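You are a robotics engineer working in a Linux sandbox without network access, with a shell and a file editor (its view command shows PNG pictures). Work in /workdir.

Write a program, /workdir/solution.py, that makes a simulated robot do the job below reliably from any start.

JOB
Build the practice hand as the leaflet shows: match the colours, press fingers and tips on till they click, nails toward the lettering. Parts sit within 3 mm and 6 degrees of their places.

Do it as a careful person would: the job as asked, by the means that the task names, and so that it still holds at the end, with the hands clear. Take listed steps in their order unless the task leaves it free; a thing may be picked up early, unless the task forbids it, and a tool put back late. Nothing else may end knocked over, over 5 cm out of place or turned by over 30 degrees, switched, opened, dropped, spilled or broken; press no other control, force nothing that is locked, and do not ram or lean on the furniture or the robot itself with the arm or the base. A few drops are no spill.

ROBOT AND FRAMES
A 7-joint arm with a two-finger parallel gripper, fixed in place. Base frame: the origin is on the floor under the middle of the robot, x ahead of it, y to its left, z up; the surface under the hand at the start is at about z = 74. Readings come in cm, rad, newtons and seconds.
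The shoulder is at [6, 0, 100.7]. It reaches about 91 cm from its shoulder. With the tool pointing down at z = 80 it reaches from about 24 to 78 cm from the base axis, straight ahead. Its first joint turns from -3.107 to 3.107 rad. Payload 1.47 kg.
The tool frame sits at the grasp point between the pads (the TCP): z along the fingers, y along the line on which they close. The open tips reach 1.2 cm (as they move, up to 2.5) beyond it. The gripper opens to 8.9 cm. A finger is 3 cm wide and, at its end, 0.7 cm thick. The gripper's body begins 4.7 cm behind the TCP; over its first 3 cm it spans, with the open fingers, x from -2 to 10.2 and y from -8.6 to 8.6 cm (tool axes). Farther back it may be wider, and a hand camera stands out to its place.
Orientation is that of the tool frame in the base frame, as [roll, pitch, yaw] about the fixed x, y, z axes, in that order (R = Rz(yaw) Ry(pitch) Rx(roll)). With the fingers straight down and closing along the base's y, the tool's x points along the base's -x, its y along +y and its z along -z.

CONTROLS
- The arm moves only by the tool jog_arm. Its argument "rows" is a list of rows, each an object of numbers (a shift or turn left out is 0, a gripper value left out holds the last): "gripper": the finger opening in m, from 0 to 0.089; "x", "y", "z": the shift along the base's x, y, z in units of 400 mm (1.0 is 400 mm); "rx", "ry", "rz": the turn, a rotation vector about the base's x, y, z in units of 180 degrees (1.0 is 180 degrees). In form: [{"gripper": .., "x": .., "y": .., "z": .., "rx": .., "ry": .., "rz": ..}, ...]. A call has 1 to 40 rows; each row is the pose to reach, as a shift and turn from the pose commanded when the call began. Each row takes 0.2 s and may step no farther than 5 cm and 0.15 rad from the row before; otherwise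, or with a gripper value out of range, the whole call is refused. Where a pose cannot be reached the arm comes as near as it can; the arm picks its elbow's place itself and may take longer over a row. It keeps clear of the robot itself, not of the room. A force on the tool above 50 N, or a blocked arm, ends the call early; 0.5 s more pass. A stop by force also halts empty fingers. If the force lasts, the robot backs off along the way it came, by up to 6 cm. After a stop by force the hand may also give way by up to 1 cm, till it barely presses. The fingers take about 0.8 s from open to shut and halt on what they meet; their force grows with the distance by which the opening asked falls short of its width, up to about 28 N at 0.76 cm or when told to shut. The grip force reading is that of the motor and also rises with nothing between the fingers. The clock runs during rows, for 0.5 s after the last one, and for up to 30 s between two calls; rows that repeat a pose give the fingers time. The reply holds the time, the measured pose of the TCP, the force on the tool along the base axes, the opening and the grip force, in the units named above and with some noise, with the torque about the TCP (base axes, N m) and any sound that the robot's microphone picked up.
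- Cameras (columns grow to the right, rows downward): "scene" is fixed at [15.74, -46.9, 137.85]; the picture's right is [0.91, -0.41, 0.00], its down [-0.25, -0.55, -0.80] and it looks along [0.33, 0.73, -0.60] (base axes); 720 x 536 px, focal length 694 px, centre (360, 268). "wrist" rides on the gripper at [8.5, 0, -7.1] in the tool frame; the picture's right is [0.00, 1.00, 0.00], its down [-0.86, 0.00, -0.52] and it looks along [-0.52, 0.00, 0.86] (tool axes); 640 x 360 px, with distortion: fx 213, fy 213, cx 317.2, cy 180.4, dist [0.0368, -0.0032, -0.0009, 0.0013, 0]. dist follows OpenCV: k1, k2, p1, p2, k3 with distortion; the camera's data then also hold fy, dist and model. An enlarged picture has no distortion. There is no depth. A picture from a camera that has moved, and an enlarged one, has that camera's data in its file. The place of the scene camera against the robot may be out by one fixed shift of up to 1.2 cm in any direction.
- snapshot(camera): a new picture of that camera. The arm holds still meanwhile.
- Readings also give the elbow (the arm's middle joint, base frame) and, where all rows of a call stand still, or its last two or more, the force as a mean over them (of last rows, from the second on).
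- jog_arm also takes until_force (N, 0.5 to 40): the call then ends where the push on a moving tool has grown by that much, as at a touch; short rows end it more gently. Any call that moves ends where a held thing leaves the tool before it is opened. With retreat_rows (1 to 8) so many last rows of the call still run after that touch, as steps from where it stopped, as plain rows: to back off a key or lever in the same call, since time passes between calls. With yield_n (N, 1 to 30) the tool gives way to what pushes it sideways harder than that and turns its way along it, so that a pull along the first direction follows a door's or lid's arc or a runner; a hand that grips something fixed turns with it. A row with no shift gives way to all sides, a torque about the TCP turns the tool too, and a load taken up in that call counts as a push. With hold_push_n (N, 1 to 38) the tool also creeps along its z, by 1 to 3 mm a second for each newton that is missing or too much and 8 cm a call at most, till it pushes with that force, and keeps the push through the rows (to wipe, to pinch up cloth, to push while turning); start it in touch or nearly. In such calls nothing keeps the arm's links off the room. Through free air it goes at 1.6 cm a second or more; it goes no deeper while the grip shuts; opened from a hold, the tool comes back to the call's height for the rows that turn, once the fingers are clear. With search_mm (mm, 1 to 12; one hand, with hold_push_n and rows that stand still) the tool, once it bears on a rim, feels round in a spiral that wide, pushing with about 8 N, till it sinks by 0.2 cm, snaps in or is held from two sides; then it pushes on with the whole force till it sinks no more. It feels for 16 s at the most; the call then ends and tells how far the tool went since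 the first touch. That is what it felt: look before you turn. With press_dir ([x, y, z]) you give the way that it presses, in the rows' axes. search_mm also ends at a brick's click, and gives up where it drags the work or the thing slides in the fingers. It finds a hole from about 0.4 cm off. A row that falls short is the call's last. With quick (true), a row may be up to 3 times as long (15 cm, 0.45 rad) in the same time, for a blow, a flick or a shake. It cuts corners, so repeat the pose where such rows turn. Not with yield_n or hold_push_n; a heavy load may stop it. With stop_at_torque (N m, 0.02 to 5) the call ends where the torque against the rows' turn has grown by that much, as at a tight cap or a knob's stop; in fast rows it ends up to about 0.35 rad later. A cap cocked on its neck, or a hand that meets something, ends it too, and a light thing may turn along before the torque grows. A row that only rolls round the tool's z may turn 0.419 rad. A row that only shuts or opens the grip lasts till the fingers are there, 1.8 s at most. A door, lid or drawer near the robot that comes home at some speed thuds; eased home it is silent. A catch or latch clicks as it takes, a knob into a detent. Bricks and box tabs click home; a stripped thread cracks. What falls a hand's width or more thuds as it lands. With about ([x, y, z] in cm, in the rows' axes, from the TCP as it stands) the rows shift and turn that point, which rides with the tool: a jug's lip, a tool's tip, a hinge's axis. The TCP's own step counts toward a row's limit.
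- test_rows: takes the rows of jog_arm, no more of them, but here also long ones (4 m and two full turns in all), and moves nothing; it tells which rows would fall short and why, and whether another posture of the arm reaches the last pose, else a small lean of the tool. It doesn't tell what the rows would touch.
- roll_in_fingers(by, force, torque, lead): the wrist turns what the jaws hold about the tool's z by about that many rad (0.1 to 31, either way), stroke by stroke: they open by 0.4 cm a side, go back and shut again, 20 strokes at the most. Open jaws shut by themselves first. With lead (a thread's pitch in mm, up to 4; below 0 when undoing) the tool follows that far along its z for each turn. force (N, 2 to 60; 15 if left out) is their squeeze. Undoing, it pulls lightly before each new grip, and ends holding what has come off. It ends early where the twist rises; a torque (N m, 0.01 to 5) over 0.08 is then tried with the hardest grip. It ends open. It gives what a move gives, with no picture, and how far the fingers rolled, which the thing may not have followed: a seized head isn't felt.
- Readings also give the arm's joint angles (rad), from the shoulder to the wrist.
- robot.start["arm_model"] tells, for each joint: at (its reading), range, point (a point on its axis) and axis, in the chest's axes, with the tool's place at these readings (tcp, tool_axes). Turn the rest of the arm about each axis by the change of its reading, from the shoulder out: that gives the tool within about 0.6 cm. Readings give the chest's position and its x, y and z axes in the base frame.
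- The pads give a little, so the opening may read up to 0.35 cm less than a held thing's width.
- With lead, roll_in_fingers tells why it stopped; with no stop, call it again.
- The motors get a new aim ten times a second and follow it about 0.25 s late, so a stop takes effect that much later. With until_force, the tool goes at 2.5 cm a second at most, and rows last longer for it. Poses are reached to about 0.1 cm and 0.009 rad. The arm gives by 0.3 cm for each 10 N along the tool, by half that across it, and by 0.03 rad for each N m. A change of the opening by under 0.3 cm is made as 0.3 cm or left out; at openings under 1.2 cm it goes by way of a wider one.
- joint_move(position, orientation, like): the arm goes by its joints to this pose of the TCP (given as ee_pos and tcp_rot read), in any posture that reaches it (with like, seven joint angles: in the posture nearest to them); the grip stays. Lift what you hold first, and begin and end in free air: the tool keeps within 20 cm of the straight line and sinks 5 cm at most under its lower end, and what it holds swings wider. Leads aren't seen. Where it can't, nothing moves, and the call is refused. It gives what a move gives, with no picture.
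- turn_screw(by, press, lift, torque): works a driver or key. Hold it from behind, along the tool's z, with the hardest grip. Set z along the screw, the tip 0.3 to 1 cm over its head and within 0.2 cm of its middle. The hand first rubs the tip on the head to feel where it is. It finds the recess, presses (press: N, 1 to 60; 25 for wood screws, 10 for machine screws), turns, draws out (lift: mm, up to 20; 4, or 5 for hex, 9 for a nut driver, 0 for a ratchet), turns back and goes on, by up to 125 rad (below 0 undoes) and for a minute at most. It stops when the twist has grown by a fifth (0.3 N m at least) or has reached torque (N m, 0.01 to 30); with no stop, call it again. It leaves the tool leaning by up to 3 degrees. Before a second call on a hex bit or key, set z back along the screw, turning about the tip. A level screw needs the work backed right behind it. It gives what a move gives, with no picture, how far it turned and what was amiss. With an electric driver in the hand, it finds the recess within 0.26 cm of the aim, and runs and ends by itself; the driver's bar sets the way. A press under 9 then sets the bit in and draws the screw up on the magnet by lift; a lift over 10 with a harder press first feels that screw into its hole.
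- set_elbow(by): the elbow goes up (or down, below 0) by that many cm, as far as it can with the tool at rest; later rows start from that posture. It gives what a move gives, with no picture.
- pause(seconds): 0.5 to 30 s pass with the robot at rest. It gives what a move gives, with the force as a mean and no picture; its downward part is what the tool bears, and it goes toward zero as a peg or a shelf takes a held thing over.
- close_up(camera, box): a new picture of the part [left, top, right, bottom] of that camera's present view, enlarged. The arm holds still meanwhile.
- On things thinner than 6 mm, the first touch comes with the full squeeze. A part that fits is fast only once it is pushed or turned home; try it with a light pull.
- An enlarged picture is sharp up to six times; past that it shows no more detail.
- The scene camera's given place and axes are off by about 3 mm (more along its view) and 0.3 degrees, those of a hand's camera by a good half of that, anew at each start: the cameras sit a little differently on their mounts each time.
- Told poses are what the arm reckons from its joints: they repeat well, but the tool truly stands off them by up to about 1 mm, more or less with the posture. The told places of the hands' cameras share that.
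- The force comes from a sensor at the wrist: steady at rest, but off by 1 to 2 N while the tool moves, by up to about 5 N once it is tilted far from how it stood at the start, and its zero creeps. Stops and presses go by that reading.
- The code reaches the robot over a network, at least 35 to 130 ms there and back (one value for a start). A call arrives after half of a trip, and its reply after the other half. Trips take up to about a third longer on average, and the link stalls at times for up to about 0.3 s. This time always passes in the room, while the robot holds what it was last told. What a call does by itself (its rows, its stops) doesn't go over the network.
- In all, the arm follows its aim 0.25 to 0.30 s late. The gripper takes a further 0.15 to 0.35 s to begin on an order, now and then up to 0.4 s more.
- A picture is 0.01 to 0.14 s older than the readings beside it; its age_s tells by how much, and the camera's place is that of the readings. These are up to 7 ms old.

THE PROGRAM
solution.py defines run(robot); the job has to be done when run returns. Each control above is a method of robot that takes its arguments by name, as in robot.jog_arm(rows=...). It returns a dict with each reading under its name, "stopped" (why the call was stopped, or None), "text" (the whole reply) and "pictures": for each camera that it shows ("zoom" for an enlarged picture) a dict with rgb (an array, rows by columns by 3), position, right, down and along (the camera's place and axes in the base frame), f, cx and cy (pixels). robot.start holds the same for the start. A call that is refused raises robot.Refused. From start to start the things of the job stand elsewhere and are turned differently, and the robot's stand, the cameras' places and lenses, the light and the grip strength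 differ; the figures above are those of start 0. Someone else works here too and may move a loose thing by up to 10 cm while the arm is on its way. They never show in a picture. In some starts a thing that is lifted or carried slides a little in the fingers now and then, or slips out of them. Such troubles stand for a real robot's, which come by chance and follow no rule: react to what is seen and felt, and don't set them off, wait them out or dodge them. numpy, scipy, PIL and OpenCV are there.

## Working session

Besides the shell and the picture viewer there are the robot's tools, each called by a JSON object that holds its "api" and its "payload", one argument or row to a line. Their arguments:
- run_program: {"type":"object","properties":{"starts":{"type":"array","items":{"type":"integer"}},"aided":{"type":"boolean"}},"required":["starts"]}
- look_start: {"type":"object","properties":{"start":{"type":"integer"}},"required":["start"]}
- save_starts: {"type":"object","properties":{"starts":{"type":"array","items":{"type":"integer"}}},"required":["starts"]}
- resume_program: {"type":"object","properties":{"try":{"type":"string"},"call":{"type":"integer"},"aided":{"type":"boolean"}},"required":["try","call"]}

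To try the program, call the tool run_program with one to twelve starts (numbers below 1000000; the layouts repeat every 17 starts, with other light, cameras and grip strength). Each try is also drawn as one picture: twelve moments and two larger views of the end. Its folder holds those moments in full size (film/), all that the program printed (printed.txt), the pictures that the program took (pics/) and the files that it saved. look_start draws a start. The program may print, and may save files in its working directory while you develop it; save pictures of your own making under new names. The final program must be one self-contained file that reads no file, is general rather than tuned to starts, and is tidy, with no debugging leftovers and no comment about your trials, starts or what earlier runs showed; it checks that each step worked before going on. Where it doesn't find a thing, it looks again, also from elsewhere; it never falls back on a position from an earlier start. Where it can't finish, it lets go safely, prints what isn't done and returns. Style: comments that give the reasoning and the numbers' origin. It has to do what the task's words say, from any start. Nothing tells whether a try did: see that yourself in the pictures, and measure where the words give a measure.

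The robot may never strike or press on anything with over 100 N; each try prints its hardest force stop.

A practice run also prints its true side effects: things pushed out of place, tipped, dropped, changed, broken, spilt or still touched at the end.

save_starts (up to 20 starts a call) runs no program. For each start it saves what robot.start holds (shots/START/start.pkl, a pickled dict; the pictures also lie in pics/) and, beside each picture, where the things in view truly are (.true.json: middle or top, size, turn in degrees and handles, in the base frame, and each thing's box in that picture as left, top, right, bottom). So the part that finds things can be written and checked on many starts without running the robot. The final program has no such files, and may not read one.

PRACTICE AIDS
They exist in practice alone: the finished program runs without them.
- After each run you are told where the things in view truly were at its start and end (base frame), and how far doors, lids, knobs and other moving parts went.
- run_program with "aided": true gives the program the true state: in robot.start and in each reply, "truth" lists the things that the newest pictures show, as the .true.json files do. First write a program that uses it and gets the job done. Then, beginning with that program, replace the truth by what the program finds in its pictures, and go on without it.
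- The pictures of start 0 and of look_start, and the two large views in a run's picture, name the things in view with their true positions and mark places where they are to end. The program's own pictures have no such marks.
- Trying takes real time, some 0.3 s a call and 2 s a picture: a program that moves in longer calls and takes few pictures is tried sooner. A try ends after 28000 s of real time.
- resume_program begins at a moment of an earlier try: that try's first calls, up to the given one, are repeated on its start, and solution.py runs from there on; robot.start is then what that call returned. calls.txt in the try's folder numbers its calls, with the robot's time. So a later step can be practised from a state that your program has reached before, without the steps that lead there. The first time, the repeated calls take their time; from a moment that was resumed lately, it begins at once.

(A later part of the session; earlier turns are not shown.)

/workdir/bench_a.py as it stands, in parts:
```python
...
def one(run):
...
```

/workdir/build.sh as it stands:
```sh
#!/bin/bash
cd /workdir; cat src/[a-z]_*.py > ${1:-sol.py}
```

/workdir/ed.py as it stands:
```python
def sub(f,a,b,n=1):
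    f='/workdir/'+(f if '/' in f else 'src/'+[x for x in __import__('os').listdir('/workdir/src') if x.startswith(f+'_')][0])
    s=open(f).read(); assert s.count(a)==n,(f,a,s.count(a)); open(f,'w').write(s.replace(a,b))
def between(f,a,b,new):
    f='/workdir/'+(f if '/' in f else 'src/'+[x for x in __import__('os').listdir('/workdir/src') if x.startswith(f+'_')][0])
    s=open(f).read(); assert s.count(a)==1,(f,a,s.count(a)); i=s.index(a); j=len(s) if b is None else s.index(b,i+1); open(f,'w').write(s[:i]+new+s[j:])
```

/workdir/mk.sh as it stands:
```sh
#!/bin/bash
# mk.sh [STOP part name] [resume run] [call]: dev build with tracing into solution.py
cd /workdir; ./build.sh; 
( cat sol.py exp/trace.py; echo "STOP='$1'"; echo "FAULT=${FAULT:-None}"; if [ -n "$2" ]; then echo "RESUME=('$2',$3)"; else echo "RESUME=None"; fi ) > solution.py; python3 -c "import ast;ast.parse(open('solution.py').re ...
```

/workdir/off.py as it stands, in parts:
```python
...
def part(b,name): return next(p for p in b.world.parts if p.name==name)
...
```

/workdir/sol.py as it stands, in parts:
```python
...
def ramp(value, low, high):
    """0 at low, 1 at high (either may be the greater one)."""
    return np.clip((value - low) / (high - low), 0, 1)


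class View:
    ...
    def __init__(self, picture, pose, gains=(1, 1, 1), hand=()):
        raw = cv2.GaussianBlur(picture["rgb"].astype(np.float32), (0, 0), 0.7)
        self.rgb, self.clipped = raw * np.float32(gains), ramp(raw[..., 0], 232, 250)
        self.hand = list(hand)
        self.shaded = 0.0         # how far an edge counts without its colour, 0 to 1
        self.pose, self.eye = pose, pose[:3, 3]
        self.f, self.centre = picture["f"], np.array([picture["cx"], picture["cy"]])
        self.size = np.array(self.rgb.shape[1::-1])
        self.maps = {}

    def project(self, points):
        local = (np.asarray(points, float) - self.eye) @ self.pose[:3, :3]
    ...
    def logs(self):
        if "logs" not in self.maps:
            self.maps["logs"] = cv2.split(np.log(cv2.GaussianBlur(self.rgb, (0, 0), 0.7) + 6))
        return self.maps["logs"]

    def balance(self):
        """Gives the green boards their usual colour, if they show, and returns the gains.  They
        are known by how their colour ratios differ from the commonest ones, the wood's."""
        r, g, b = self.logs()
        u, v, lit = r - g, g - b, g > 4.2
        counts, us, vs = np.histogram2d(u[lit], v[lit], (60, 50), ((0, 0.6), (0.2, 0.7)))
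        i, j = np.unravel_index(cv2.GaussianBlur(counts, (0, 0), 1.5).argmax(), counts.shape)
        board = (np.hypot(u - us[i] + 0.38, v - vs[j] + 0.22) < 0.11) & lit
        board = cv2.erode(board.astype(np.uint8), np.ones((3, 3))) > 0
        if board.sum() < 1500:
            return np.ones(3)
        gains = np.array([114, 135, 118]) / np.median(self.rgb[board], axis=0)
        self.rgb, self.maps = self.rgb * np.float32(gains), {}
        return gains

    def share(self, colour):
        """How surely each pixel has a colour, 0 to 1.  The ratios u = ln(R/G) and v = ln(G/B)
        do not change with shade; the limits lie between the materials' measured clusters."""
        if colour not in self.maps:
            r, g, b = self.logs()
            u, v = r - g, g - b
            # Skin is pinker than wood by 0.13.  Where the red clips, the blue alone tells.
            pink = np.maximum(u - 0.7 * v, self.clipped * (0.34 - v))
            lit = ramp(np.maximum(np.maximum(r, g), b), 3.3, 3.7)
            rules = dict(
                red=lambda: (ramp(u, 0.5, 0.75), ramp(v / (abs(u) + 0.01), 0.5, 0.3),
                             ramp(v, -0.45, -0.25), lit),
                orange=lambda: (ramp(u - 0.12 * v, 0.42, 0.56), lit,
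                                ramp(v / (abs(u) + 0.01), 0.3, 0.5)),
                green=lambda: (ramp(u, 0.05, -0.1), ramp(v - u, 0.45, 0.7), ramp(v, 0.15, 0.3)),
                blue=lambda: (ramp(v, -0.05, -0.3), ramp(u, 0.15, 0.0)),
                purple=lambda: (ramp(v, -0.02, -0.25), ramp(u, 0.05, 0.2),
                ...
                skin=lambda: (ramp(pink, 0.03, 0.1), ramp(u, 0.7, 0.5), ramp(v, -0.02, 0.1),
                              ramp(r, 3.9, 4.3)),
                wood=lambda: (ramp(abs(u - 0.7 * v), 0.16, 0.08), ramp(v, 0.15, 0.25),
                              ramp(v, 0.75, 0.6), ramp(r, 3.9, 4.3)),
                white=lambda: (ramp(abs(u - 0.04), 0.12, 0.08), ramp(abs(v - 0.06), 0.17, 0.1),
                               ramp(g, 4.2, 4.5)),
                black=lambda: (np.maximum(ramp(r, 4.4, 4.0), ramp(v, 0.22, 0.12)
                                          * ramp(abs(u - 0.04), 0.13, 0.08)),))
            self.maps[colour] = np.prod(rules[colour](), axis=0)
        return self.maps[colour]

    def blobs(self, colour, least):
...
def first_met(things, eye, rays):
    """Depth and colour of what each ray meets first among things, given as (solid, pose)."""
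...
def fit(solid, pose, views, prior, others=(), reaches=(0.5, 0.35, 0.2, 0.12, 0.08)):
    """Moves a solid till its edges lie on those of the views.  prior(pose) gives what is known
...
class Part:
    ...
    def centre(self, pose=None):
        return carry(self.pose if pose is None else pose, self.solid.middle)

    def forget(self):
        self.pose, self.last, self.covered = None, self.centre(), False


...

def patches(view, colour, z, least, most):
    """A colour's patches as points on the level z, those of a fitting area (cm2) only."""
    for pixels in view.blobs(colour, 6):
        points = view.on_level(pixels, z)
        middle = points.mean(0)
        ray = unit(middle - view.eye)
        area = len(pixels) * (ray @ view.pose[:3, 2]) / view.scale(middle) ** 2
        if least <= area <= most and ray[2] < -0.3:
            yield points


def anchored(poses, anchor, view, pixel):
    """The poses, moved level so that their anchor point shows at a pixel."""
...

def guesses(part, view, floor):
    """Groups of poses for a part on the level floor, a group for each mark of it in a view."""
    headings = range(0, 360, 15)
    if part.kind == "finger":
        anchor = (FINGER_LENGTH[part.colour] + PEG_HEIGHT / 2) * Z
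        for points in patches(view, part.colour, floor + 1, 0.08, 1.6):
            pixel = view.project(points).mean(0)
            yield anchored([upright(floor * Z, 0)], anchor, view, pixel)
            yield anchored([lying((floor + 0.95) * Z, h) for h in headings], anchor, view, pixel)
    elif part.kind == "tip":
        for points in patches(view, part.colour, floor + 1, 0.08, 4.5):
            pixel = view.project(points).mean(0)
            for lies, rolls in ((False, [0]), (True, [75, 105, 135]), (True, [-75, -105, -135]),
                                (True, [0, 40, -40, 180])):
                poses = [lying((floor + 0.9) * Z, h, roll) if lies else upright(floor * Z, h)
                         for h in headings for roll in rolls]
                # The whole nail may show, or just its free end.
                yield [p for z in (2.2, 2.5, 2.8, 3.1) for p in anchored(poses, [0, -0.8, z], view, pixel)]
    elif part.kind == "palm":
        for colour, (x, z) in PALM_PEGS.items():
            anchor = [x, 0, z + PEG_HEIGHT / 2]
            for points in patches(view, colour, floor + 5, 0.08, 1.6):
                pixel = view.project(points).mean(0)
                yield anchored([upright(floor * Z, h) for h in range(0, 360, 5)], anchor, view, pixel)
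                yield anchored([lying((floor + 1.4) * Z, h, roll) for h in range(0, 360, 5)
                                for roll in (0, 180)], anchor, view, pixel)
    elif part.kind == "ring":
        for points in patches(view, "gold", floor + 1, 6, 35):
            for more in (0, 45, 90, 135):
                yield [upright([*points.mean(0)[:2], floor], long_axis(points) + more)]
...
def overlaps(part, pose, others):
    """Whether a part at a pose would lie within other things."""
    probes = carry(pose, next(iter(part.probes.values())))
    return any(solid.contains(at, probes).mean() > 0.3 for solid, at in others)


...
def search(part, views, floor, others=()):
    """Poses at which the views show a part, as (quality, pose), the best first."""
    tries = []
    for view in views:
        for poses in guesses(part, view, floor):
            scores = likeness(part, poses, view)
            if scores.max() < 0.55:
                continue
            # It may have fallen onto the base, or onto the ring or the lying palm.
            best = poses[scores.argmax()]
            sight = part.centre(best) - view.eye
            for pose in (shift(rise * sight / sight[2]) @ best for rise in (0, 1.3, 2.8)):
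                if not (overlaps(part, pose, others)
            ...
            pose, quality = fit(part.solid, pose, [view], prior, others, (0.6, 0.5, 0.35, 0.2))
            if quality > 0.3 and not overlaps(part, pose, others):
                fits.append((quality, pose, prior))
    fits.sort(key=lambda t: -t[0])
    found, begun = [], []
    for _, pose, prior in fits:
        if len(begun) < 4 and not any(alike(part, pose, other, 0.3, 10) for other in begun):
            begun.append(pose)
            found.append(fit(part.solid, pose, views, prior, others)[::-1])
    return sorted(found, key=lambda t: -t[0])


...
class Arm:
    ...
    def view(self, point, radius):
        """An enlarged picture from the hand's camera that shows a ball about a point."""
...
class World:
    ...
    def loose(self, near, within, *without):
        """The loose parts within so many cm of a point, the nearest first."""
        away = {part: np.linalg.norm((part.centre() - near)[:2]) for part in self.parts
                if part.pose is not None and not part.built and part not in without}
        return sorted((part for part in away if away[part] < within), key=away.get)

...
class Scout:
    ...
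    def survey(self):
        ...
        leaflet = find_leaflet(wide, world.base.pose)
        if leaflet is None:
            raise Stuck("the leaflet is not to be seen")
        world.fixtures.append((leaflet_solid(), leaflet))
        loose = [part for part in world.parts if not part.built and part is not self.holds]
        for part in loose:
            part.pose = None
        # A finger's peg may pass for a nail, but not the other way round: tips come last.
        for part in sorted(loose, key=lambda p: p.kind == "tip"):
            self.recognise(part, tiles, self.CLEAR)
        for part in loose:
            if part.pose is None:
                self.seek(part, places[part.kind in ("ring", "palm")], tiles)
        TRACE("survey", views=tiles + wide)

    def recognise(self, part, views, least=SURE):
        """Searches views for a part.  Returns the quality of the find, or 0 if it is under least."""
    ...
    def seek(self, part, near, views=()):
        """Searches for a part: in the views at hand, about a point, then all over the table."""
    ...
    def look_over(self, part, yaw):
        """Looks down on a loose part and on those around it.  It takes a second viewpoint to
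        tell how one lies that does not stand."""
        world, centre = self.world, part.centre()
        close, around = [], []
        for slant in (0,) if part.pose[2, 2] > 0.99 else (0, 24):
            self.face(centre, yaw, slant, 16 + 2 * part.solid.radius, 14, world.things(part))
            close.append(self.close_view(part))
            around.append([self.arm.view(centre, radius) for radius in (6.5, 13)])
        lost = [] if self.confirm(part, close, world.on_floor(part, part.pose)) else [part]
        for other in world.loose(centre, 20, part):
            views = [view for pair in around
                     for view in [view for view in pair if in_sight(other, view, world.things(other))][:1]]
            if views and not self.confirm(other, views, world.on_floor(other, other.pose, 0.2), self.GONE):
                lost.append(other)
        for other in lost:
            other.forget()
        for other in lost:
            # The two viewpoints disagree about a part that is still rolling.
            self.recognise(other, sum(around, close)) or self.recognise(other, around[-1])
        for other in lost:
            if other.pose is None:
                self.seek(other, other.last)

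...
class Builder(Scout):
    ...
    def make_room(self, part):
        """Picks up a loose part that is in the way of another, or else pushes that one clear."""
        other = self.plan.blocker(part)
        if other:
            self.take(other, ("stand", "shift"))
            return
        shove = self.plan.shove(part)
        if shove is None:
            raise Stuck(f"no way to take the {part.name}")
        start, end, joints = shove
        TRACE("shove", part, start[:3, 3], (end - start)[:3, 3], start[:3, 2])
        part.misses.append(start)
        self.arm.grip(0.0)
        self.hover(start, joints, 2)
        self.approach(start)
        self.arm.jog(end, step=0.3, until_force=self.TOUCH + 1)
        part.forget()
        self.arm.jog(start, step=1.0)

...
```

View /workdir/view/a.png

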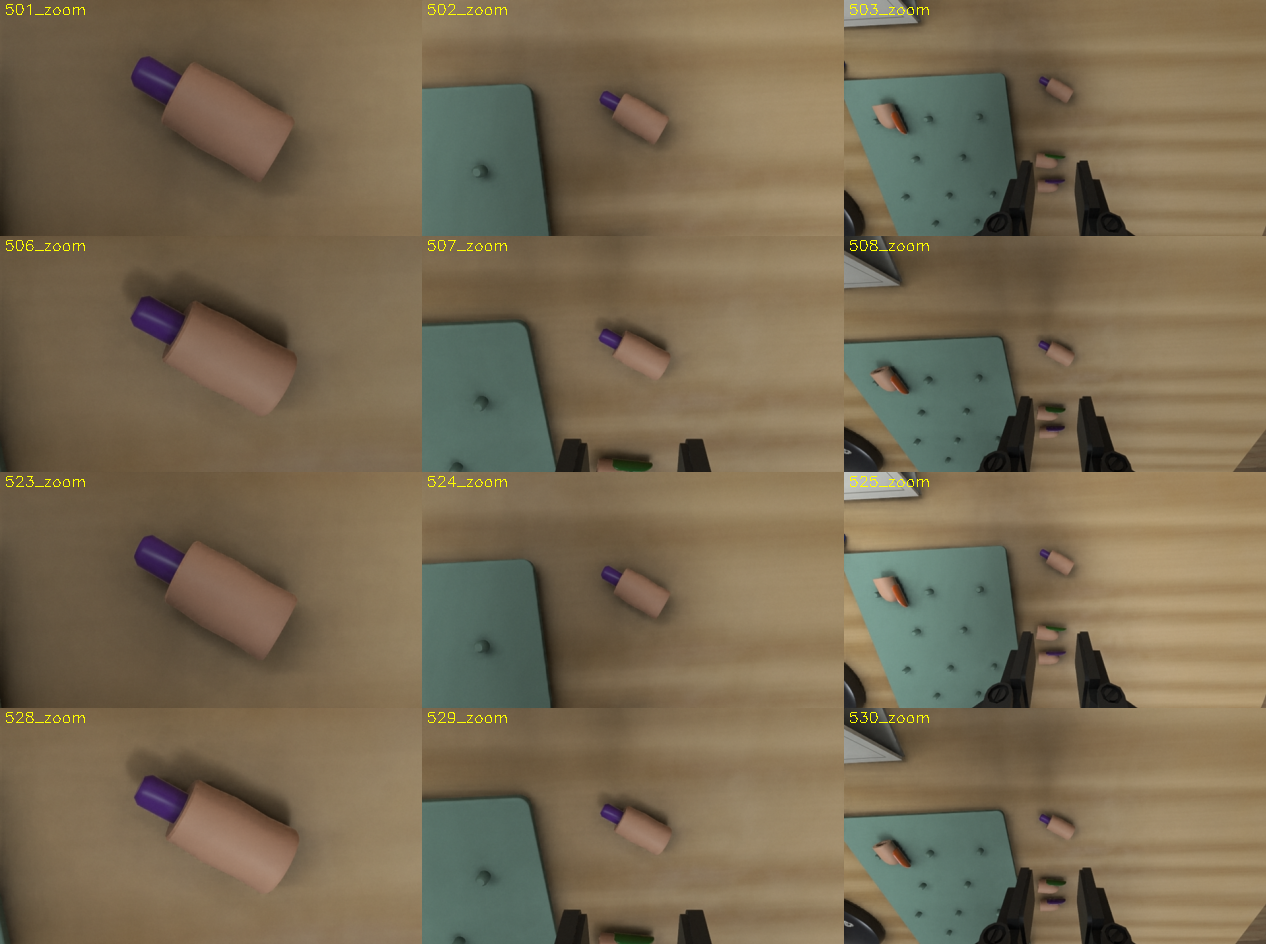

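```bash
cd /workdir && cat > /tmp/e3.py <<'EOF'
from ed import *
sub('c','''        raw = cv2.GaussianBlur(picture["rgb"].astype(np.float32), (0, 0), 0.7)
        self.rgb, self.clipped = raw * np.float32(gains), ramp(raw[..., 0], 232, 250)
        self.hand = list(hand)
''','''        self.gains, self.hand = np.float32(gains), list(hand)
        self.rgb = cv2.GaussianBlur(picture["rgb"].astype(np.float32), (0, 0), 0.7) * self.gains
''')
sub('c','''        self.maps = {}

    def project''','''        self.maps = {}            # the colours' shares, a byte to the pixel to spare memory

    def project''')
sub('c','''        if "logs" not in self.maps:
            self.maps["logs"] = cv2.split(np.log(cv2.GaussianBlur(self.rgb, (0, 0), 0.7) + 6))
        return self.maps["logs"]
''','''        return cv2.split(np.log(cv2.GaussianBlur(self.rgb, (0, 0), 0.7) + 6))
''')
sub('c','''        gains = np.array([114, 135, 118]) / np.median(self.rgb[board], axis=0)
        self.rgb, self.maps = self.rgb * np.float32(gains), {}
''','''        gains = np.float32([114, 135, 118]) / np.median(self.rgb[board], axis=0)
        self.rgb, self.gains, self.maps = self.rgb * gains, self.gains * gains, {}
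''')
sub('c','''            pink = np.maximum(u - 0.7 * v, self.clipped * (0.34 - v))
''','''            clipped = ramp(self.rgb[..., 0] / self.gains[0], 232, 250)
            pink = np.maximum(u - 0.7 * v, clipped * (0.34 - v))
''')
sub('c','''            self.maps[colour] = np.prod(rules[colour](), axis=0)
        return self.maps[colour]
''','''            self.maps[colour] = np.round(255 * np.prod(rules[colour](), axis=0)).astype(np.uint8)
        return self.maps[colour] / np.float32(255)
''')
sub('d','''def patches(view, colour, z, least, most):
    """A colour's patches as points on the level z, those of a fitting area (cm2) only."""
''','''def patches(view, colour, z, least, most, known=()):
    """A colour's patches as points on the level z: those of a fitting area (cm2) that the known
    things don't account for.  A peg has the colour of a nail, and would pass for one."""
''')
sub('d','''        if least <= area <= most and ray[2] < -0.3:
            yield points
''','''        if least <= area <= most and ray[2] < -0.3:
            rays = view.rays(pixels[::len(pixels) // 50 + 1])
            if np.mean(first_met(known, view.eye, rays)[1] == colour) < 0.5:
                yield points
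''')
sub('d','def guesses(part, view, floor):','def guesses(part, view, floor, others):')
sub('d','patches(view, part.colour, floor + 1, 0.08, 1.6):','patches(view, part.colour, floor + 1, 0.08, 1.6, others):')
sub('d','patches(view, part.colour, floor + 1, 0.08, 4.5):','patches(view, part.colour, floor + 1, 0.08, 4.5, others):')
sub('d','patches(view, colour, floor + 5, 0.08, 1.6):','patches(view, colour, floor + 5, 0.08, 1.6, others):')
sub('d','for poses in guesses(part, view, floor):','for poses in guesses(part, view, floor, others):')
sub('d','''            found.append(fit(part.solid, pose, views, prior, others)[::-1])
    return sorted(found, key=lambda t: -t[0])
''','''            pose, quality = fit(part.solid, pose, views, prior, others)
            if not overlaps(part, pose, others):
                found.append((quality, pose))
    return sorted(found, key=lambda t: -t[0])
''')
sub('j','''        if shove is None:
            raise Stuck''','''        if shove is None:
            for other in self.world.loose(part.centre(), 6, part):
                other.forget()          # what seems to hem it in may be a false find
            raise Stuck''')
EOF
./x /tmp/e3.py && ./build.sh && ./x /tmp/r1.py 2>&1 | sed 's/^0 t0 //' | tail -26; ls runs/*/fits/*survey* | wc -l; cat bench_a.py | head -40
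```

```text
leaflet [37.47 76.69 87.38] -45.20500847872709
recognise ring [0.94, 0.94]  at [4.8 15.2 1.5]
ring [-0.85 61.38 75.59]
recognise palm [0.98]  at [18.9 16.3 5.9]
palm [-0.56 75.5  79.94]
recognise red finger [0.91]  at [-14.9 -25.6 2.0]
red finger [37.94 37.95 75.95]
recognise orange finger [0.52, 0.28]  at [-27.3 -27.1 0.9]
orange finger None
recognise green finger [0.93, 0.27]  at [-22.1 -16.0 1.8]
green finger [27.69 31.67 75.83]
recognise blue finger [0.95, 0.24]  at [-11.4 -31.9 1.6]
blue finger [44.53 40.79 75.55]
recognise purple finger [0.83, 0.53, 0.38, 0.21]  at [-11.7 -37.3 1.0]
purple finger [49.94 39.97 74.89]
recognise red tip [0.81, 0.81, 0.49]  at [-13.9 -12.1 2.7]
red tip [24.57 40.2  76.65]
recognise orange tip [0.85, 0.85, 0.82, 0.34]  at [-1.5 -21.0 1.9]
orange tip [34.58 51.64 75.84]
recognise green tip [0.66, 0.56, 0.38, 0.38]  at [-17.9 -30.9 0.8]
green tip None
recognise blue tip [0.84, 0.84, 0.84, 0.48]  at [6.3 -19.9 1.1]
blue tip [34.3  59.57 75.08]
recognise purple tip [0.75, 0.74, 0.58, 0.54]  at [-20.6 -28.5 0.9]
purple tip [40.28 31.97 74.79]
rss 223 9.657541041
66
# survey recognition bench
exec(open('/workdir/off.py').read())
from multiprocessing import Pool
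cv2.setNumThreads(1)
def TRACE(*a,**k): pass
def one(run):
    b,views,d=fitfile(run,'*survey'); w=b.world; tiles=views[:17]
    ref={p:p.pose for p in w.parts}
    for p in w.parts[1:]: p.pose=None
    out=[]; t=time.process_time()
    for p in sorted(w.parts[1:],key=lambda p:p.kind=='tip'):
        f=search(p,tiles,74.4,w.things(p))
        c=np.array(d['truth'][NAMES(p)]['centre'])
        def ok(P): return np.linalg.norm((p.centre(P)-c)[:2])<0.8 and (p.kind=='ring' or angle(P[:3,2],ref[p][:3,2])<25) and (p.kind!='tip' or angle(P[:3,0],ref[p][:3,0])<50)
        good=max([q for q,P in f if ok(P)],default=0); bad=max([q for q,P in f if not ok(P)],default=0)
        e=p.centre(f[0][1])-c if f else np.zeros(3)
        out.append((run,p.name,good,bad,e)); p.pose=ref[p]
    return out,time.process_time()-t
if __name__=='__main__':
    runs=[r.split('/')[-3] for r in sorted(glob.glob('/workdir/runs/02[134]*/fits/*survey*'))]
    with Pool(2) as P: res=P.map(one,runs,1)
    rows=[r for o,t in res for r in o]
    for r in rows:
        if r[2]<0.68 or r[3]>r[2]-0.1: print(r[0],r[1],'%.2f %.2f'%r[2:4],r[4])
    for k in ('finger','tip','ring','palm'):
        g=np.array([r[2] for r in rows if k in r[1]]); bb=np.array([r[3] for r in rows if k in r[1]]); e=np.array([r[4] for r in rows if k in r[1] and r[2]>r[3]])
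        print(k,'good pct',np.percentile(g,[0,5,20,50]),'bad pct',np.percentile(bb,[50,80,95,100]),'err rms',np.sqrt((e**2).mean(0)).round(3))
    print('cpu',np.mean([t for o,t in res]))
```

```bash
cd /workdir && cat > /tmp/e4.py <<'EOF'
from ed import *
sub('i','''        for part in sorted(loose, key=lambda p: p.kind == "tip"):
            self.recognise(part, tiles, self.CLEAR)
        for part in loose:
            if part.pose is None:
                self.seek(part, places[part.kind in ("ring", "palm")], tiles)
''','''        for group in ([p for p in loose if p.kind != "tip"], [p for p in loose if p.kind == "tip"]):
            for part in [part for part in group if not self.recognise(part, tiles, self.CLEAR)]:
                self.seek(part, places[part.kind in ("ring", "palm")], tiles)
''')
sub('i','''        for other in lost:
            other.forget()
''','''        lost.sort(key=lambda other: other.kind == "tip")
        for other in lost:
            other.forget()
''')
EOF
./x /tmp/e4.py; ./build.sh; sed -i "s#'/workdir/runs/02\[134\]\*/fits/\*survey\*'#'/workdir/runs/0[23]*/fits/*survey*'#; s/runs=\[r.split('\/')\[-3\] for r in \(.*\)\]$/runs=sorted({r.split('\/')[-3] for r in \1})/" bench_a.py; grep -n "runs=" bench_a.py; time python3 bench_a.py 2>&1 | tail -60
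```

```text
20:    runs=sorted({r.split('/')[-3] for r in sorted(glob.glob('/workdir/runs/0[23]*/fits/*survey*'))})
021_start13 red tip 0.59 0.34 [-0.19  0.2   0.57]
021_start4 orange tip 0.65 0.42 [-0.21 -0.06  0.37]
023_start109 red finger 0.65 0.38 [-0.08  0.18  0.41]
023_start109 green tip 0.45 0.33 [0.05 0.22 0.2 ]
023_start110 green tip 0.56 0.47 [-0.13  0.29 -0.02]
024_start111 purple tip 0.57 0.00 [-0.22 -0.16  0.3 ]
024_start112 green tip 0.68 0.52 [-0.03  0.13  0.15]
024_start113 red tip 0.66 0.66 [-0.15 -0.1   0.26]
024_start114 green tip 0.63 0.34 [-0.09  0.02 -0.08]
024_start115 blue finger 0.67 0.00 [-0.14 -0.21 -0.04]
027_start13 red tip 0.56 0.00 [-0.17  0.25  0.46]
027_start15 ring 0.00 0.00 [0. 0. 0.]
027_start15 red finger 0.00 0.07 [-2.67  1.69 -8.79]
027_start15 orange finger 0.00 0.18 [  1.37   2.11 -12.13]
027_start15 red tip 0.00 0.00 [0. 0. 0.]
027_start4 orange tip 0.60 0.39 [-0.09 -0.24  0.02]
028_start13 red tip 0.58 0.00 [-0.18  0.2   0.48]
028_start8 green tip 0.59 0.46 [-0.12  0.06 -0.11]
032_start180 red tip 0.68 0.39 [-0.01  0.03 -0.02]
032_start180 green tip 0.60 0.48 [0.04 0.23 0.31]
032_start180 purple tip 0.67 0.00 [ 0.13 -0.05  0.26]
032_start181 red tip 0.66 0.49 [0.11 0.02 0.07]
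032_start181 green tip 0.00 0.48 [ 0.22  0.01 -0.12]
032_start182 green tip 0.57 0.38 [ 0.04  0.05 -0.07]
033_start197 red tip 0.66 0.48 [-0.27  0.26 -0.09]
033_start197 green tip 0.62 0.00 [-0.26  0.23 -0.14]
033_start198 green tip 0.61 0.53 [-0.01 -0.15 -0.16]
034_start208 orange tip 0.56 0.45 [-0.12  0.15 -0.24]
034_start208 blue tip 0.66 0.54 [ 0.03  0.07 -0.05]
034_start211 green tip 0.60 0.00 [0.07 0.01 0.08]
035_start231 green tip 0.63 0.49 [-0.01  0.16  0.  ]
finger good pct [0.   0.73 0.83 0.91] bad pct [0.22 0.44 0.54 0.62] err rms [0.11 0.09 0.17]
tip good pct [0.   0.61 0.73 0.81] bad pct [0.37 0.52 0.66 0.77] err rms [0.11 0.1  0.17]
ring good pct [0.   0.81 0.91 0.96] bad pct [0.   0.   0.42 0.5 ] err rms [0.1  0.11 0.14]
palm good pct [0.74 0.88 0.93 0.96] bad pct [0.   0.   0.   0.07] err rms [0.08 0.09 0.11]
cpu 6.402580937703707
real	2m59.117s
user	5m53.662s
sys	0m0.739s
```

```bash
cd /workdir && ./mk.sh "" && (nohup sh -c 'for i in $(seq 600); do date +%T; free -m | sed -n 2p; ps -eo rss,cmd --sort=-rss | head -2 | tail -1 | cut -c1-60; sleep 5; done' > /tmp/mem.txt 2>&1 &) ; rm -rf runs/00* runs/01*; du -sh runs
```

```text
5.2G	runs
```

{"api": "run_program", "payload": {
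  "starts": [300,301,302,303,304,307,308,309,310,311],
  "aided": true
}}

```text
start 300: the program ran to its end; ended at 1042 s after 886 calls; force stops 0; side effects: none; picture: runs/041_start300/film.png
truly, at the start (base frame, cm): hand base middle [48.7, 22.3, 76.7], turned 166.0 degrees; wrist ring middle [39.2, 39.3, 75.3], turned -35.0 degrees; plastic palm middle [49.5, 49.9, 79.8], turned 157.0 degrees; plastic thumb middle [43.7, -3.8, 75.8], turned -105.0 degrees; red nailed fingertip middle [57.7, -17.4, 74.9], turned -62.0 degrees; orange pegged finger middle [50.9, -2.1, 75.7], turned 98.0 degrees; orange nailed fingertip middle [47.1, -13.8, 74.8], turned -97.0 degrees; green pegged finger middle [59.5, 5.6, 75.7], turned -28.0 degrees; green nailed fingertip middle [55.2, -14.2, 74.9], turned 169.0 degrees; blue pegged finger middle [56.7, -11.5, 75.7], turned 1.0 degrees; blue nailed fingertip middle [33.6, 4.5, 74.9], turned -88.0 degrees; purple pegged finger middle [47.3, -3.9, 75.7], turned 173.0 degrees; purple nailed fingertip middle [42.9, -17.5, 74.8], turned -149.0 degrees; parts board middle [48.0, -2.0, 74.8], turned -90.0 degrees
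truly, at the end (base frame, cm): hand base middle [48.7, 22.3, 76.7], turned 166.0 degrees; wrist ring middle [48.7, 22.3, 76.5], turned 166.0 degrees; plastic palm middle [50.0, 22.1, 82.2], turned 167.0 degrees; plastic thumb middle [54.7, 21.0, 84.5], turned 107.0 degrees; red nailed fingertip middle [54.7, 21.0, 86.9], turned 167.0 degrees; orange pegged finger middle [51.9, 21.6, 88.9], turned -104.0 degrees; orange nailed fingertip middle [51.9, 21.7, 92.2], turned 167.0 degrees; green pegged finger middle [49.7, 22.1, 89.5], turned -99.0 degrees; green nailed fingertip middle [49.8, 22.2, 93.4], turned 167.0 degrees; blue pegged finger middle [47.6, 22.6, 89.1], turned -148.0 degrees; blue nailed fingertip middle [47.6, 22.7, 92.7], turned 167.0 degrees; purple pegged finger middle [45.5, 23.1, 88.2], turned 8.0 degrees; purple nailed fingertip middle [45.5, 23.2, 90.8], turned 167.0 degrees; practice hand leaflet middle [75.6, 16.3, 87.3], turned -93.0 degrees; parts board middle [50.3, 42.1, 75.2], turned -91.0 degrees; parts board middle [48.0, -2.0, 74.8], turned -90.0 degrees
The hand is built.

start 301: the program ran to its end; ended at 1048 s after 878 calls; force stops 0; side effects: none; picture: runs/041_start301/film.png
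truly, at the start (base frame, cm): hand base middle [13.8, 55.1, 76.7], turned 83.0 degrees; wrist ring middle [-0.9, 61.3, 75.5], turned -55.0 degrees; plastic palm middle [-0.6, 75.4, 79.8], turned -35.0 degrees; plastic thumb middle [37.9, 37.9, 75.8], turned 168.0 degrees; red nailed fingertip middle [24.6, 40.1, 76.6], turned -45.0 degrees; orange pegged finger middle [38.2, 25.4, 74.9], turned -88.0 degrees; orange nailed fingertip middle [34.5, 51.6, 75.6], turned -47.0 degrees; green pegged finger middle [27.7, 31.6, 75.7], turned 65.0 degrees; green nailed fingertip middle [42.9, 34.4, 74.8], turned 25.0 degrees; blue pegged finger middle [44.5, 40.8, 75.5], turned 24.0 degrees; blue nailed fingertip middle [34.2, 59.6, 74.9], turned 93.0 degrees; purple pegged finger middle [50.0, 40.0, 74.8], turned -176.0 degrees; purple nailed fingertip middle [40.3, 31.9, 74.7], turned 34.0 degrees; parts board middle [31.8, 43.1, 74.8], turned -45.0 degrees
truly, at the end (base frame, cm): hand base middle [13.8, 55.1, 76.7], turned 83.0 degrees; wrist ring middle [13.8, 55.0, 76.5], turned -97.0 degrees; plastic palm middle [13.6, 53.7, 82.2], turned 82.0 degrees; plastic thumb middle [12.9, 48.9, 84.5], turned -19.0 degrees; red nailed fingertip middle [13.0, 48.9, 86.8], turned 83.0 degrees; orange pegged finger middle [13.3, 51.8, 88.9], turned -9.0 degrees; orange nailed fingertip middle [13.4, 51.8, 92.2], turned 82.0 degrees; green pegged finger middle [13.6, 54.0, 89.5], turned 168.0 degrees; green nailed fingertip middle [13.7, 53.9, 93.4], turned 82.0 degrees; blue pegged finger middle [13.9, 56.1, 89.1], turned -146.0 degrees; blue nailed fingertip middle [14.0, 56.1, 92.7], turned 81.0 degrees; purple pegged finger middle [14.2, 58.3, 88.2], turned 14.0 degrees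; purple nailed fingertip middle [14.3, 58.3, 90.9], turned 83.0 degrees; parts board middle [31.8, 43.1, 74.8], turned -45.0 degrees; practice hand leaflet middle [37.2, 76.5, 87.3], turned -45.0 degrees; parts board middle [0.4, 72.9, 75.2], turned -50.0 degrees
The hand is built.

start 302: the program ran to its end; ended at 1362 s after 1131 calls; force stops 0; side effects: none; picture: runs/041_start302/film.png
truly, at the start (base frame, cm): hand base middle [23.3, 57.8, 76.7], turned 156.0 degrees; wrist ring middle [24.3, 80.1, 75.3], turned 122.0 degrees; plastic palm middle [0.0, 66.9, 75.5], turned 164.0 degrees; plastic thumb middle [53.7, 42.0, 75.0], turned -70.0 degrees; red nailed fingertip middle [52.1, 37.3, 74.9], turned -71.0 degrees; orange pegged finger middle [37.0, 46.1, 75.7], turned -24.0 degrees; orange nailed fingertip middle [41.9, 42.5, 75.6], turned 120.0 degrees; green pegged finger middle [37.0, 35.8, 75.7], turned -31.0 degrees; green nailed fingertip middle [58.1, 40.3, 74.8], turned 75.0 degrees; blue pegged finger middle [60.1, 44.7, 74.9], turned 111.0 degrees; blue nailed fingertip middle [39.0, 53.9, 75.6], turned 178.0 degrees; purple pegged finger middle [32.2, 41.7, 75.6], turned 127.0 degrees; purple nailed fingertip middle [44.4, 44.5, 75.5], turned -60.0 degrees
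truly, at the end (base frame, cm): hand base middle [23.3, 57.8, 76.7], turned 156.0 degrees; wrist ring middle [23.4, 57.8, 76.5], turned 155.0 degrees; plastic palm middle [24.6, 57.3, 82.2], turned 156.0 degrees; plastic thumb middle [29.0, 55.3, 84.5], turned 117.0 degrees; red nailed fingertip middle [29.0, 55.4, 86.9], turned 157.0 degrees; orange pegged finger middle [26.3, 56.5, 88.9], turned 13.0 degrees; orange nailed fingertip middle [26.4, 56.5, 92.2], turned 154.0 degrees; green pegged finger middle [24.3, 57.4, 89.5], turned 129.0 degrees; green nailed fingertip middle [24.3, 57.4, 93.4], turned 154.0 degrees; blue pegged finger middle [22.3, 58.3, 89.1], turned 103.0 degrees; blue nailed fingertip middle [22.3, 58.3, 92.7], turned 155.0 degrees; purple pegged finger middle [20.3, 59.1, 88.2], turned 85.0 degrees; purple nailed fingertip middle [20.3, 59.2, 90.8], turned 156.0 degrees; parts board middle [42.4, 46.7, 74.8], turned -45.0 degrees; parts board middle [11.0, 78.1, 75.2], turned -45.0 degrees; practice hand leaflet middle [39.0, 87.9, 87.3], turned -50.0 degrees
The hand is built.

start 303: the program ran to its end; ended at 1242 s after 1078 calls; force stops 0; side effects: none; picture: runs/041_start303/film.png
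truly, at the start (base frame, cm): hand base middle [22.0, 55.9, 76.7], turned 39.0 degrees; wrist ring middle [9.1, 63.3, 75.5], turned 130.0 degrees; plastic palm middle [2.2, 70.8, 79.8], turned 26.0 degrees; plastic thumb middle [48.4, 30.5, 75.0], turned -67.0 degrees; red nailed fingertip middle [44.6, 33.2, 74.9], turned -63.0 degrees; orange pegged finger middle [41.0, 41.3, 75.7], turned -10.0 degrees; orange nailed fingertip middle [46.6, 45.3, 75.6], turned -35.0 degrees; green pegged finger middle [33.4, 52.1, 75.5], turned -177.0 degrees; green nailed fingertip middle [31.2, 37.3, 75.6], turned 170.0 degrees; blue pegged finger middle [54.2, 36.9, 74.9], turned 59.0 degrees; blue nailed fingertip middle [39.6, 55.1, 75.6], turned 51.0 degrees; purple pegged finger middle [37.0, 44.9, 75.6], turned -20.0 degrees; purple nailed fingertip middle [34.5, 39.0, 75.5], turned -102.0 degrees; parts board middle [38.9, 43.1, 74.8], turned -45.0 degrees
truly, at the end (base frame, cm): hand base middle [22.0, 55.9, 76.7], turned 39.0 degrees; wrist ring middle [22.0, 55.9, 76.5], turned -140.0 degrees; plastic palm middle [20.8, 55.0, 82.2], turned 38.0 degrees; plastic thumb middle [17.0, 52.0, 84.5], turned -68.0 degrees; red nailed fingertip middle [17.1, 52.0, 86.8], turned 40.0 degrees; orange pegged finger middle [19.3, 53.8, 88.9], turned -115.0 degrees; orange nailed fingertip middle [19.4, 53.8, 92.2], turned 38.0 degrees; green pegged finger middle [21.1, 55.2, 89.5], turned -155.0 degrees; green nailed fingertip middle [21.1, 55.1, 93.4], turned 38.0 degrees; blue pegged finger middle [22.8, 56.5, 89.1], turned 16.0 degrees; blue nailed fingertip middle [22.8, 56.5, 92.7], turned 38.0 degrees; purple pegged finger middle [24.5, 57.9, 88.2], turned 9.0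 degrees; purple nailed fingertip middle [24.6, 57.8, 90.8], turned 37.0 degrees; practice hand leaflet middle [41.5, 77.8, 87.3], turned -49.0 degrees; parts board middle [38.9, 43.1, 74.8], turned -45.0 degrees; parts board middle [10.2, 75.2, 75.2], turned -54.0 degrees
Looking from elsewhere: the arm falls short
Trying again: the red tip is not to be seen
Trying again: the red tip has moved
The hand is built.

start 304: the program ran to its end; ended at 1184 s after 1000 calls; force stops 0; side effects: none; picture: runs/041_start304/film.png
truly, at the start (base frame, cm): hand base middle [21.9, 52.8, 76.7], turned -79.0 degrees; wrist ring middle [17.1, 76.7, 75.5], turned -111.0 degrees; plastic palm middle [12.1, 83.0, 79.8], turned -149.0 degrees; plastic thumb middle [60.7, 35.2, 75.0], turned 180.0 degrees; red nailed fingertip middle [34.4, 32.5, 75.7], turned 79.0 degrees; orange pegged finger middle [50.2, 31.0, 74.9], turned -52.0 degrees; orange nailed fingertip middle [46.4, 47.4, 75.6], turned 26.0 degrees; green pegged finger middle [45.8, 52.6, 75.7], turned -92.0 degrees; green nailed fingertip middle [44.8, 36.2, 75.6], turned 104.0 degrees; blue pegged finger middle [49.6, 25.4, 74.9], turned 139.0 degrees; blue nailed fingertip middle [28.2, 41.7, 74.8], turned -149.0 degrees; purple pegged finger middle [48.9, 21.0, 74.8], turned -97.0 degrees; purple nailed fingertip middle [54.3, 33.4, 74.7], turned 94.0 degrees; parts board middle [42.4, 39.6, 74.8], turned -45.0 degrees; parts board middle [11.0, 71.1, 75.2], turned -45.0 degrees; practice hand leaflet middle [45.5, 75.0, 87.3], turned -43.0 degrees
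truly, at the end (base frame, cm): hand base middle [21.9, 52.8, 76.7], turned -79.0 degrees; wrist ring middle [21.9, 52.9, 76.5], turned 101.0 degrees; plastic palm middle [21.6, 54.2, 82.2], turned -79.0 degrees; plastic thumb middle [20.7, 58.9, 84.5], turned -14.0 degrees; red nailed fingertip middle [20.6, 58.9, 86.8], turned -77.0 degrees; orange pegged finger middle [21.2, 56.1, 88.9], turned 128.0 degrees; orange nailed fingertip middle [21.2, 56.1, 92.2], turned -78.0 degrees; green pegged finger middle [21.7, 53.9, 89.5], turned 129.0 degrees; green nailed fingertip middle [21.6, 53.9, 93.4], turned -78.0 degrees; blue pegged finger middle [22.1, 51.8, 89.1], turned -98.0 degrees; blue nailed fingertip middle [22.1, 51.7, 92.7], turned -78.0 degrees; purple pegged finger middle [22.5, 49.6, 88.3], turned 18.0 degrees; purple nailed fingertip middle [22.5, 49.6, 91.0], turned -79.0 degrees; parts board middle [11.0, 71.1, 75.2], turned -45.0 degrees
Trying again: the green finger has slipped from the jaws
The hand is built.

start 307: the program ran to its end; ended at 1096 s after 893 calls; force stops 0; side effects: none; picture: runs/041_start307/film.png
truly, at the start (base frame, cm): hand base middle [8.2, 61.0, 76.7], turned 159.0 degrees; wrist ring middle [-6.7, 71.1, 75.5], turned -23.0 degrees; plastic palm middle [-0.3, 77.1, 79.8], turned 138.0 degrees; plastic thumb middle [36.4, 37.0, 75.0], turned -64.0 degrees; red nailed fingertip middle [29.4, 42.1, 75.7], turned -114.0 degrees; orange pegged finger middle [22.6, 46.1, 75.7], turned 67.0 degrees; orange nailed fingertip middle [34.8, 51.0, 75.6], turned 64.0 degrees; green pegged finger middle [21.8, 57.1, 74.9], turned 114.0 degrees; green nailed fingertip middle [23.6, 40.1, 75.6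], turned -78.0 degrees; blue pegged finger middle [36.0, 31.2, 74.9], turned 18.0 degrees; blue nailed fingertip middle [16.3, 41.5, 75.6], turned -23.0 degrees; purple pegged finger middle [43.8, 42.2, 74.8], turned -8.0 degrees; purple nailed fingertip middle [39.5, 39.6, 74.8], turned 148.0 degrees; parts board middle [28.3, 46.7, 74.8], turned -45.0 degrees
truly, at the end (base frame, cm): hand base middle [8.2, 61.0, 76.7], turned 159.0 degrees; wrist ring middle [8.2, 61.0, 76.5], turned 158.0 degrees; plastic palm middle [9.5, 60.5, 82.2], turned 161.0 degrees; plastic thumb middle [14.1, 58.9, 84.5], turned 170.0 degrees; red nailed fingertip middle [14.1, 58.9, 86.8], turned 156.0 degrees; orange pegged finger middle [11.3, 59.9, 88.9], turned 24.0 degrees; orange nailed fingertip middle [11.3, 59.9, 92.2], turned 159.0 degrees; green pegged finger middle [9.3, 60.6, 89.5], turned -18.0 degrees; green nailed fingertip middle [9.3, 60.6, 93.4], turned 160.0 degrees; blue pegged finger middle [7.2, 61.3, 89.1], turned 32.0 degrees; blue nailed fingertip middle [7.2, 61.3, 92.7], turned 160.0 degrees; purple pegged finger middle [5.1, 62.0, 88.2], turned 155.0 degrees; purple nailed fingertip middle [5.1, 62.1, 90.8], turned 161.0 degrees; parts board middle [28.3, 46.7, 74.8], turned -45.0 degrees; practice hand leaflet middle [29.1, 82.1, 87.3], turned -41.0 degrees; parts board middle [-3.2, 78.1, 75.2], turned -45.0 degrees
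The hand is built.

start 308: the program ran to its end; ended at 1028 s after 856 calls; force stops 0; side effects: none; picture: runs/041_start308/film.png
truly, at the start (base frame, cm): hand base middle [49.6, 19.7, 76.7], turned -35.0 degrees; wrist ring middle [45.6, 51.0, 75.5], turned -29.0 degrees; plastic palm middle [50.1, 37.9, 79.8], turned 167.0 degrees; plastic thumb middle [47.3, 1.6, 75.8], turned -68.0 degrees; red nailed fingertip middle [40.8, 1.0, 76.6], turned -90.0 degrees; orange pegged finger middle [45.0, -17.2, 74.9], turned 73.0 degrees; orange nailed fingertip middle [51.9, -3.5, 75.6], turned -39.0 degrees; green pegged finger middle [40.4, 5.2, 75.7], turned -156.0 degrees; green nailed fingertip middle [37.3, -3.2, 75.6], turned -65.0 degrees; blue pegged finger middle [52.2, -7.6, 75.7], turned -62.0 degrees; blue nailed fingertip middle [52.0, 4.9, 75.6], turned -24.0 degrees; purple pegged finger middle [56.1, -14.3, 74.8], turned -53.0 degrees; purple nailed fingertip middle [45.6, -10.1, 75.5], turned -88.0 degrees; parts board middle [48.0, -2.0, 74.8], turned -90.0 degrees; practice hand leaflet middle [75.5, 21.7, 87.3], turned -89.0 degrees
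truly, at the end (base frame, cm): hand base middle [49.7, 19.7, 76.7], turned -35.0 degrees; wrist ring middle [49.6, 19.7, 76.5], turned -35.0 degrees; plastic palm middle [48.5, 20.5, 82.2], turned -35.0 degrees; plastic thumb middle [44.5, 23.2, 84.5], turned -113.0 degrees; red nailed fingertip middle [44.5, 23.2, 86.8], turned -37.0 degrees; orange pegged finger middle [46.9, 21.6, 88.9], turned -77.0 degrees; orange nailed fingertip middle [46.9, 21.5, 92.2], turned -34.0 degrees; green pegged finger middle [48.7, 20.3, 89.5], turned 85.0 degrees; green nailed fingertip middle [48.7, 20.3, 93.4], turned -35.0 degrees; blue pegged finger middle [50.5, 19.1, 89.1], turned 34.0 degrees; blue nailed fingertip middle [50.5, 19.0, 92.7], turned -36.0 degrees; purple pegged finger middle [52.3, 17.8, 88.2], turned 100.0 degrees; purple nailed fingertip middle [52.3, 17.8, 90.8], turned -35.0 degrees; practice hand leaflet middle [75.5, 21.7, 87.3], turned -89.0 degrees; parts board middle [48.0, -2.0, 74.8], turned -90.0 degrees
The hand is built.

start 309: the program ran to its end; ended at 1198 s after 930 calls; force stops 0; side effects: none; picture: runs/041_start309/film.png
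truly, at the start (base frame, cm): hand base middle [26.3, 53.0, 76.7], turned 127.0 degrees; wrist ring middle [24.4, 75.4, 75.5], turned 150.0 degrees; plastic palm middle [14.4, 82.9, 79.8], turned -66.0 degrees; plastic thumb middle [50.6, 25.5, 75.0], turned -29.0 degrees; red nailed fingertip middle [51.7, 46.9, 75.7], turned 16.0 degrees; orange pegged finger middle [45.3, 49.0, 75.7], turned -132.0 degrees; orange nailed fingertip middle [43.4, 45.6, 75.6], turned 45.0 degrees; green pegged finger middle [45.3, 55.7, 75.7], turned 13.0 degrees; green nailed fingertip middle [56.1, 33.4, 74.8], turned 92.0 degrees; blue pegged finger middle [60.6, 35.5, 74.9], turned 50.0 degrees; blue nailed fingertip middle [34.3, 37.0, 75.6], turned -68.0 degrees; purple pegged finger middle [59.8, 40.4, 74.8], turned -23.0 degrees; purple nailed fingertip middle [45.2, 42.2, 75.5], turned -1.0 degrees; parts board middle [46.0, 43.1, 74.8], turned -45.0 degrees
truly, at the end (base frame, cm): hand base middle [26.3, 53.0, 76.7], turned 127.0 degrees; wrist ring middle [26.3, 53.0, 76.5], turned -54.0 degrees; plastic palm middle [27.1, 51.9, 82.2], turned 127.0 degrees; plastic thumb middle [30.0, 48.0, 84.5], turned 37.0 degrees; red nailed fingertip middle [30.0, 48.0, 86.8], turned 126.0 degrees; orange pegged finger middle [28.3, 50.3, 88.9], turned -129.0 degrees; orange nailed fingertip middle [28.3, 50.4, 92.2], turned 125.0 degrees; green pegged finger middle [27.0, 52.1, 89.5], turned 4.0 degrees; green nailed fingertip middle [27.0, 52.1, 93.4], turned 127.0 degrees; blue pegged finger middle [25.7, 53.9, 89.1], turned 28.0 degrees; blue nailed fingertip middle [25.7, 53.9, 92.7], turned 126.0 degrees; purple pegged finger middle [24.3, 55.6, 88.2], turned 84.0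 degrees; purple nailed fingertip middle [24.4, 55.7, 90.8], turned 128.0 degrees; parts board middle [46.0, 43.1, 74.8], turned -45.0 degrees; practice hand leaflet middle [53.4, 71.7, 87.3], turned -48.0 degrees; parts board middle [14.5, 74.6, 75.2], turned -45.0 degrees
The hand is built.

start 310: the program ran to its end; ended at 1123 s after 933 calls; force stops 0; side effects: none; picture: runs/041_start310/film.png
truly, at the start (base frame, cm): hand base middle [19.5, 57.7, 76.7], turned -62.0 degrees; wrist ring middle [-0.1, 59.4, 75.3], turned 166.0 degrees; plastic palm middle [4.8, 81.5, 79.8], turned -68.0 degrees; plastic thumb middle [46.1, 28.4, 75.0], turned 59.0 degrees; red nailed fingertip middle [47.1, 34.6, 75.0], turned 109.0 degrees; orange pegged finger middle [42.7, 33.9, 75.7], turned 139.0 degrees; orange nailed fingertip middle [41.8, 25.6, 74.8], turned -42.0 degrees; green pegged finger middle [15.5, 30.5, 74.9], turned -158.0 degrees; green nailed fingertip middle [31.2, 32.1, 75.6], turned 75.0 degrees; blue pegged finger middle [35.9, 38.1, 75.7], turned 59.0 degrees; blue nailed fingertip middle [20.4, 31.7, 74.9], turned 160.0 degrees; purple pegged finger middle [40.7, 36.0, 75.6], turned 57.0 degrees; purple nailed fingertip middle [47.2, 32.5, 74.8], turned 158.0 degrees; parts board middle [35.7, 39.1, 74.8], turned -42.0 degrees
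truly, at the end (base frame, cm): hand base middle [19.5, 57.7, 76.7], turned -62.0 degrees; wrist ring middle [19.5, 57.8, 76.5], turned 118.0 degrees; plastic palm middle [18.8, 58.9, 82.2], turned -62.0 degrees; plastic thumb middle [16.6, 63.1, 84.5], turned 30.0 degrees; red nailed fingertip middle [16.5, 63.1, 86.8], turned -61.0 degrees; orange pegged finger middle [17.9, 60.6, 88.9], turned 25.0 degrees; orange nailed fingertip middle [17.9, 60.6, 92.2], turned -60.0 degrees; green pegged finger middle [19.0, 58.7, 89.5], turned 71.0 degrees; green nailed fingertip middle [18.9, 58.6, 93.4], turned -61.0 degrees; blue pegged finger middle [20.0, 56.7, 89.1], turned -84.0 degrees; blue nailed fingertip middle [20.0, 56.7, 92.7], turned -60.0 degrees; purple pegged finger middle [21.1, 54.8, 88.3], turned 0.0 degrees; purple nailed fingertip middle [21.0, 54.8, 91.0], turned -61.0 degrees; practice hand leaflet middle [41.0, 72.3, 87.3], turned -53.0 degrees; parts board middle [4.2, 70.5, 75.2], turned -45.0 degrees
Trying again: the orange tip has slipped from the jaws
The hand is built.

start 311: the program ran to its end; ended at 266 s after 255 calls; force stops 0; side effects: ph palm is still touched; picture: runs/041_start311/film.png
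truly, at the start (base frame, cm): hand base middle [30.1, 60.8, 76.7], turned 49.0 degrees; wrist ring middle [10.4, 65.4, 75.5], turned 15.0 degrees; plastic palm middle [8.5, 77.6, 79.8], turned -135.0 degrees; plastic thumb middle [48.2, 51.0, 75.8], turned -131.0 degrees; red nailed fingertip middle [53.2, 33.5, 74.9], turned 73.0 degrees; orange pegged finger middle [45.1, 39.4, 75.7], turned -97.0 degrees; orange nailed fingertip middle [42.6, 30.8, 75.6], turned -110.0 degrees; green pegged finger middle [45.7, 57.6, 75.5], turned 70.0 degrees; green nailed fingertip middle [58.6, 36.4, 74.8], turned -130.0 degrees; blue pegged finger middle [47.4, 26.5, 74.9], turned -121.0 degrees; blue nailed fingertip middle [40.1, 52.2, 74.9], turned -123.0 degrees; purple pegged finger middle [48.2, 45.6, 75.6], turned -89.0 degrees; purple nailed fingertip middle [52.3, 28.0, 74.7], turned 91.0 degrees; parts board middle [46.0, 43.1, 74.8], turned -45.0 degrees
truly, at the end (base frame, cm): hand base middle [30.1, 60.8, 76.7], turned 49.0 degrees; wrist ring middle [30.1, 60.8, 76.5], turned 49.0 degrees; plastic palm middle [42.4, 44.1, 81.1], turned 150.0 degrees; plastic thumb middle [44.3, 54.2, 75.9], turned -144.0 degrees; red nailed fingertip middle [49.9, 31.5, 74.9], turned 126.0 degrees; orange pegged finger middle [39.8, 44.1, 75.7], turned 164.0 degrees; orange nailed fingertip middle [35.7, 35.1, 75.7], turned -118.0 degrees; green pegged finger middle [42.9, 61.5, 75.5], turned 57.0 degrees; green nailed fingertip middle [58.6, 36.4, 74.8], turned -130.0 degrees; blue pegged finger middle [47.4, 26.5, 74.9], turned -121.0 degrees; blue nailed fingertip middle [37.2, 57.0, 75.0], turned -123.0 degrees; purple pegged finger middle [43.5, 48.4, 75.7],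 turned -102.0 degrees; purple nailed fingertip middle [52.3, 28.0, 74.7], turned 91.0 degrees; parts board middle [41.0, 46.8, 74.8], turned -54.0 degrees; practice hand leaflet middle [51.9, 77.2, 87.3], turned -52.0 degrees; parts board middle [15.6, 80.6, 75.2], turned -49.0 degrees
ommanded pose now lies on the row's line, as far along as the tool got
Trying again: the palm does not meet the table where it should
Trying again: stopped in row 2: the force on the tool changed by as much as was asked; the commanded pose now lies on the row's line, as far along as the tool got
Trying again: stopped in row 1: the force on the tool changed by as much as was asked; the commanded pose now lies on the row's line, as far along as the tool got
Trying again: stopped in row 1: the force on the tool changed by as much as was asked; the commanded pose now lies on the row's line, as far along as the tool got
Trying again: stopped in row 1: the force on the tool changed by as much as was asked; the commanded pose now lies on the row's line, as far along as the tool got
Trying again: stopped in row 1: the force on the tool changed by as much as was asked; the commanded pose now lies on the row's line, as far along as the tool got
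Trying again: stopped in row 1: the force on the tool changed by as much as was asked; the commanded pose now lies on the row's line, as far along as the tool got
Trying again: stopped in row 1: the force on the tool changed by as much as was asked; the commanded pose now lies on the row's line, as far along as the tool got
Trying again: stopped in row 1: the force on the tool changed by as much as was asked; the commanded pose now lies on the row's line, as far along as the tool got
Trying again: stopped in row 1: the force on the tool changed by as much as was asked; the commanded pose now lies on the row's line, as far along as the tool got
Trying again: stopped in row 1: the force on the tool changed by as much as was asked; the commanded pose now lies on the row's line, as far along as the tool got
Trying again: the palm does not meet the table where it should
Giving up: stopped in row 1: the force on the tool changed by as much as was asked; the commanded pose now lies on the row's line, as far along as the tool got
While withdrawing: stopped in row 1: the force on the tool changed by as much as was asked; the commanded pose now lies on the row's line, as far along as the tool got
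While withdrawing: stopped in row 1: the force on the tool changed by as much as was asked; the commanded pose now lies on the row's line, as far along as the tool got
While withdrawing: the arm falls short
Not done: palm, red finger, red tip, orange finger, green finger, blue finger, purple finger, orange tip, green tip, blue tip, purple tip
```

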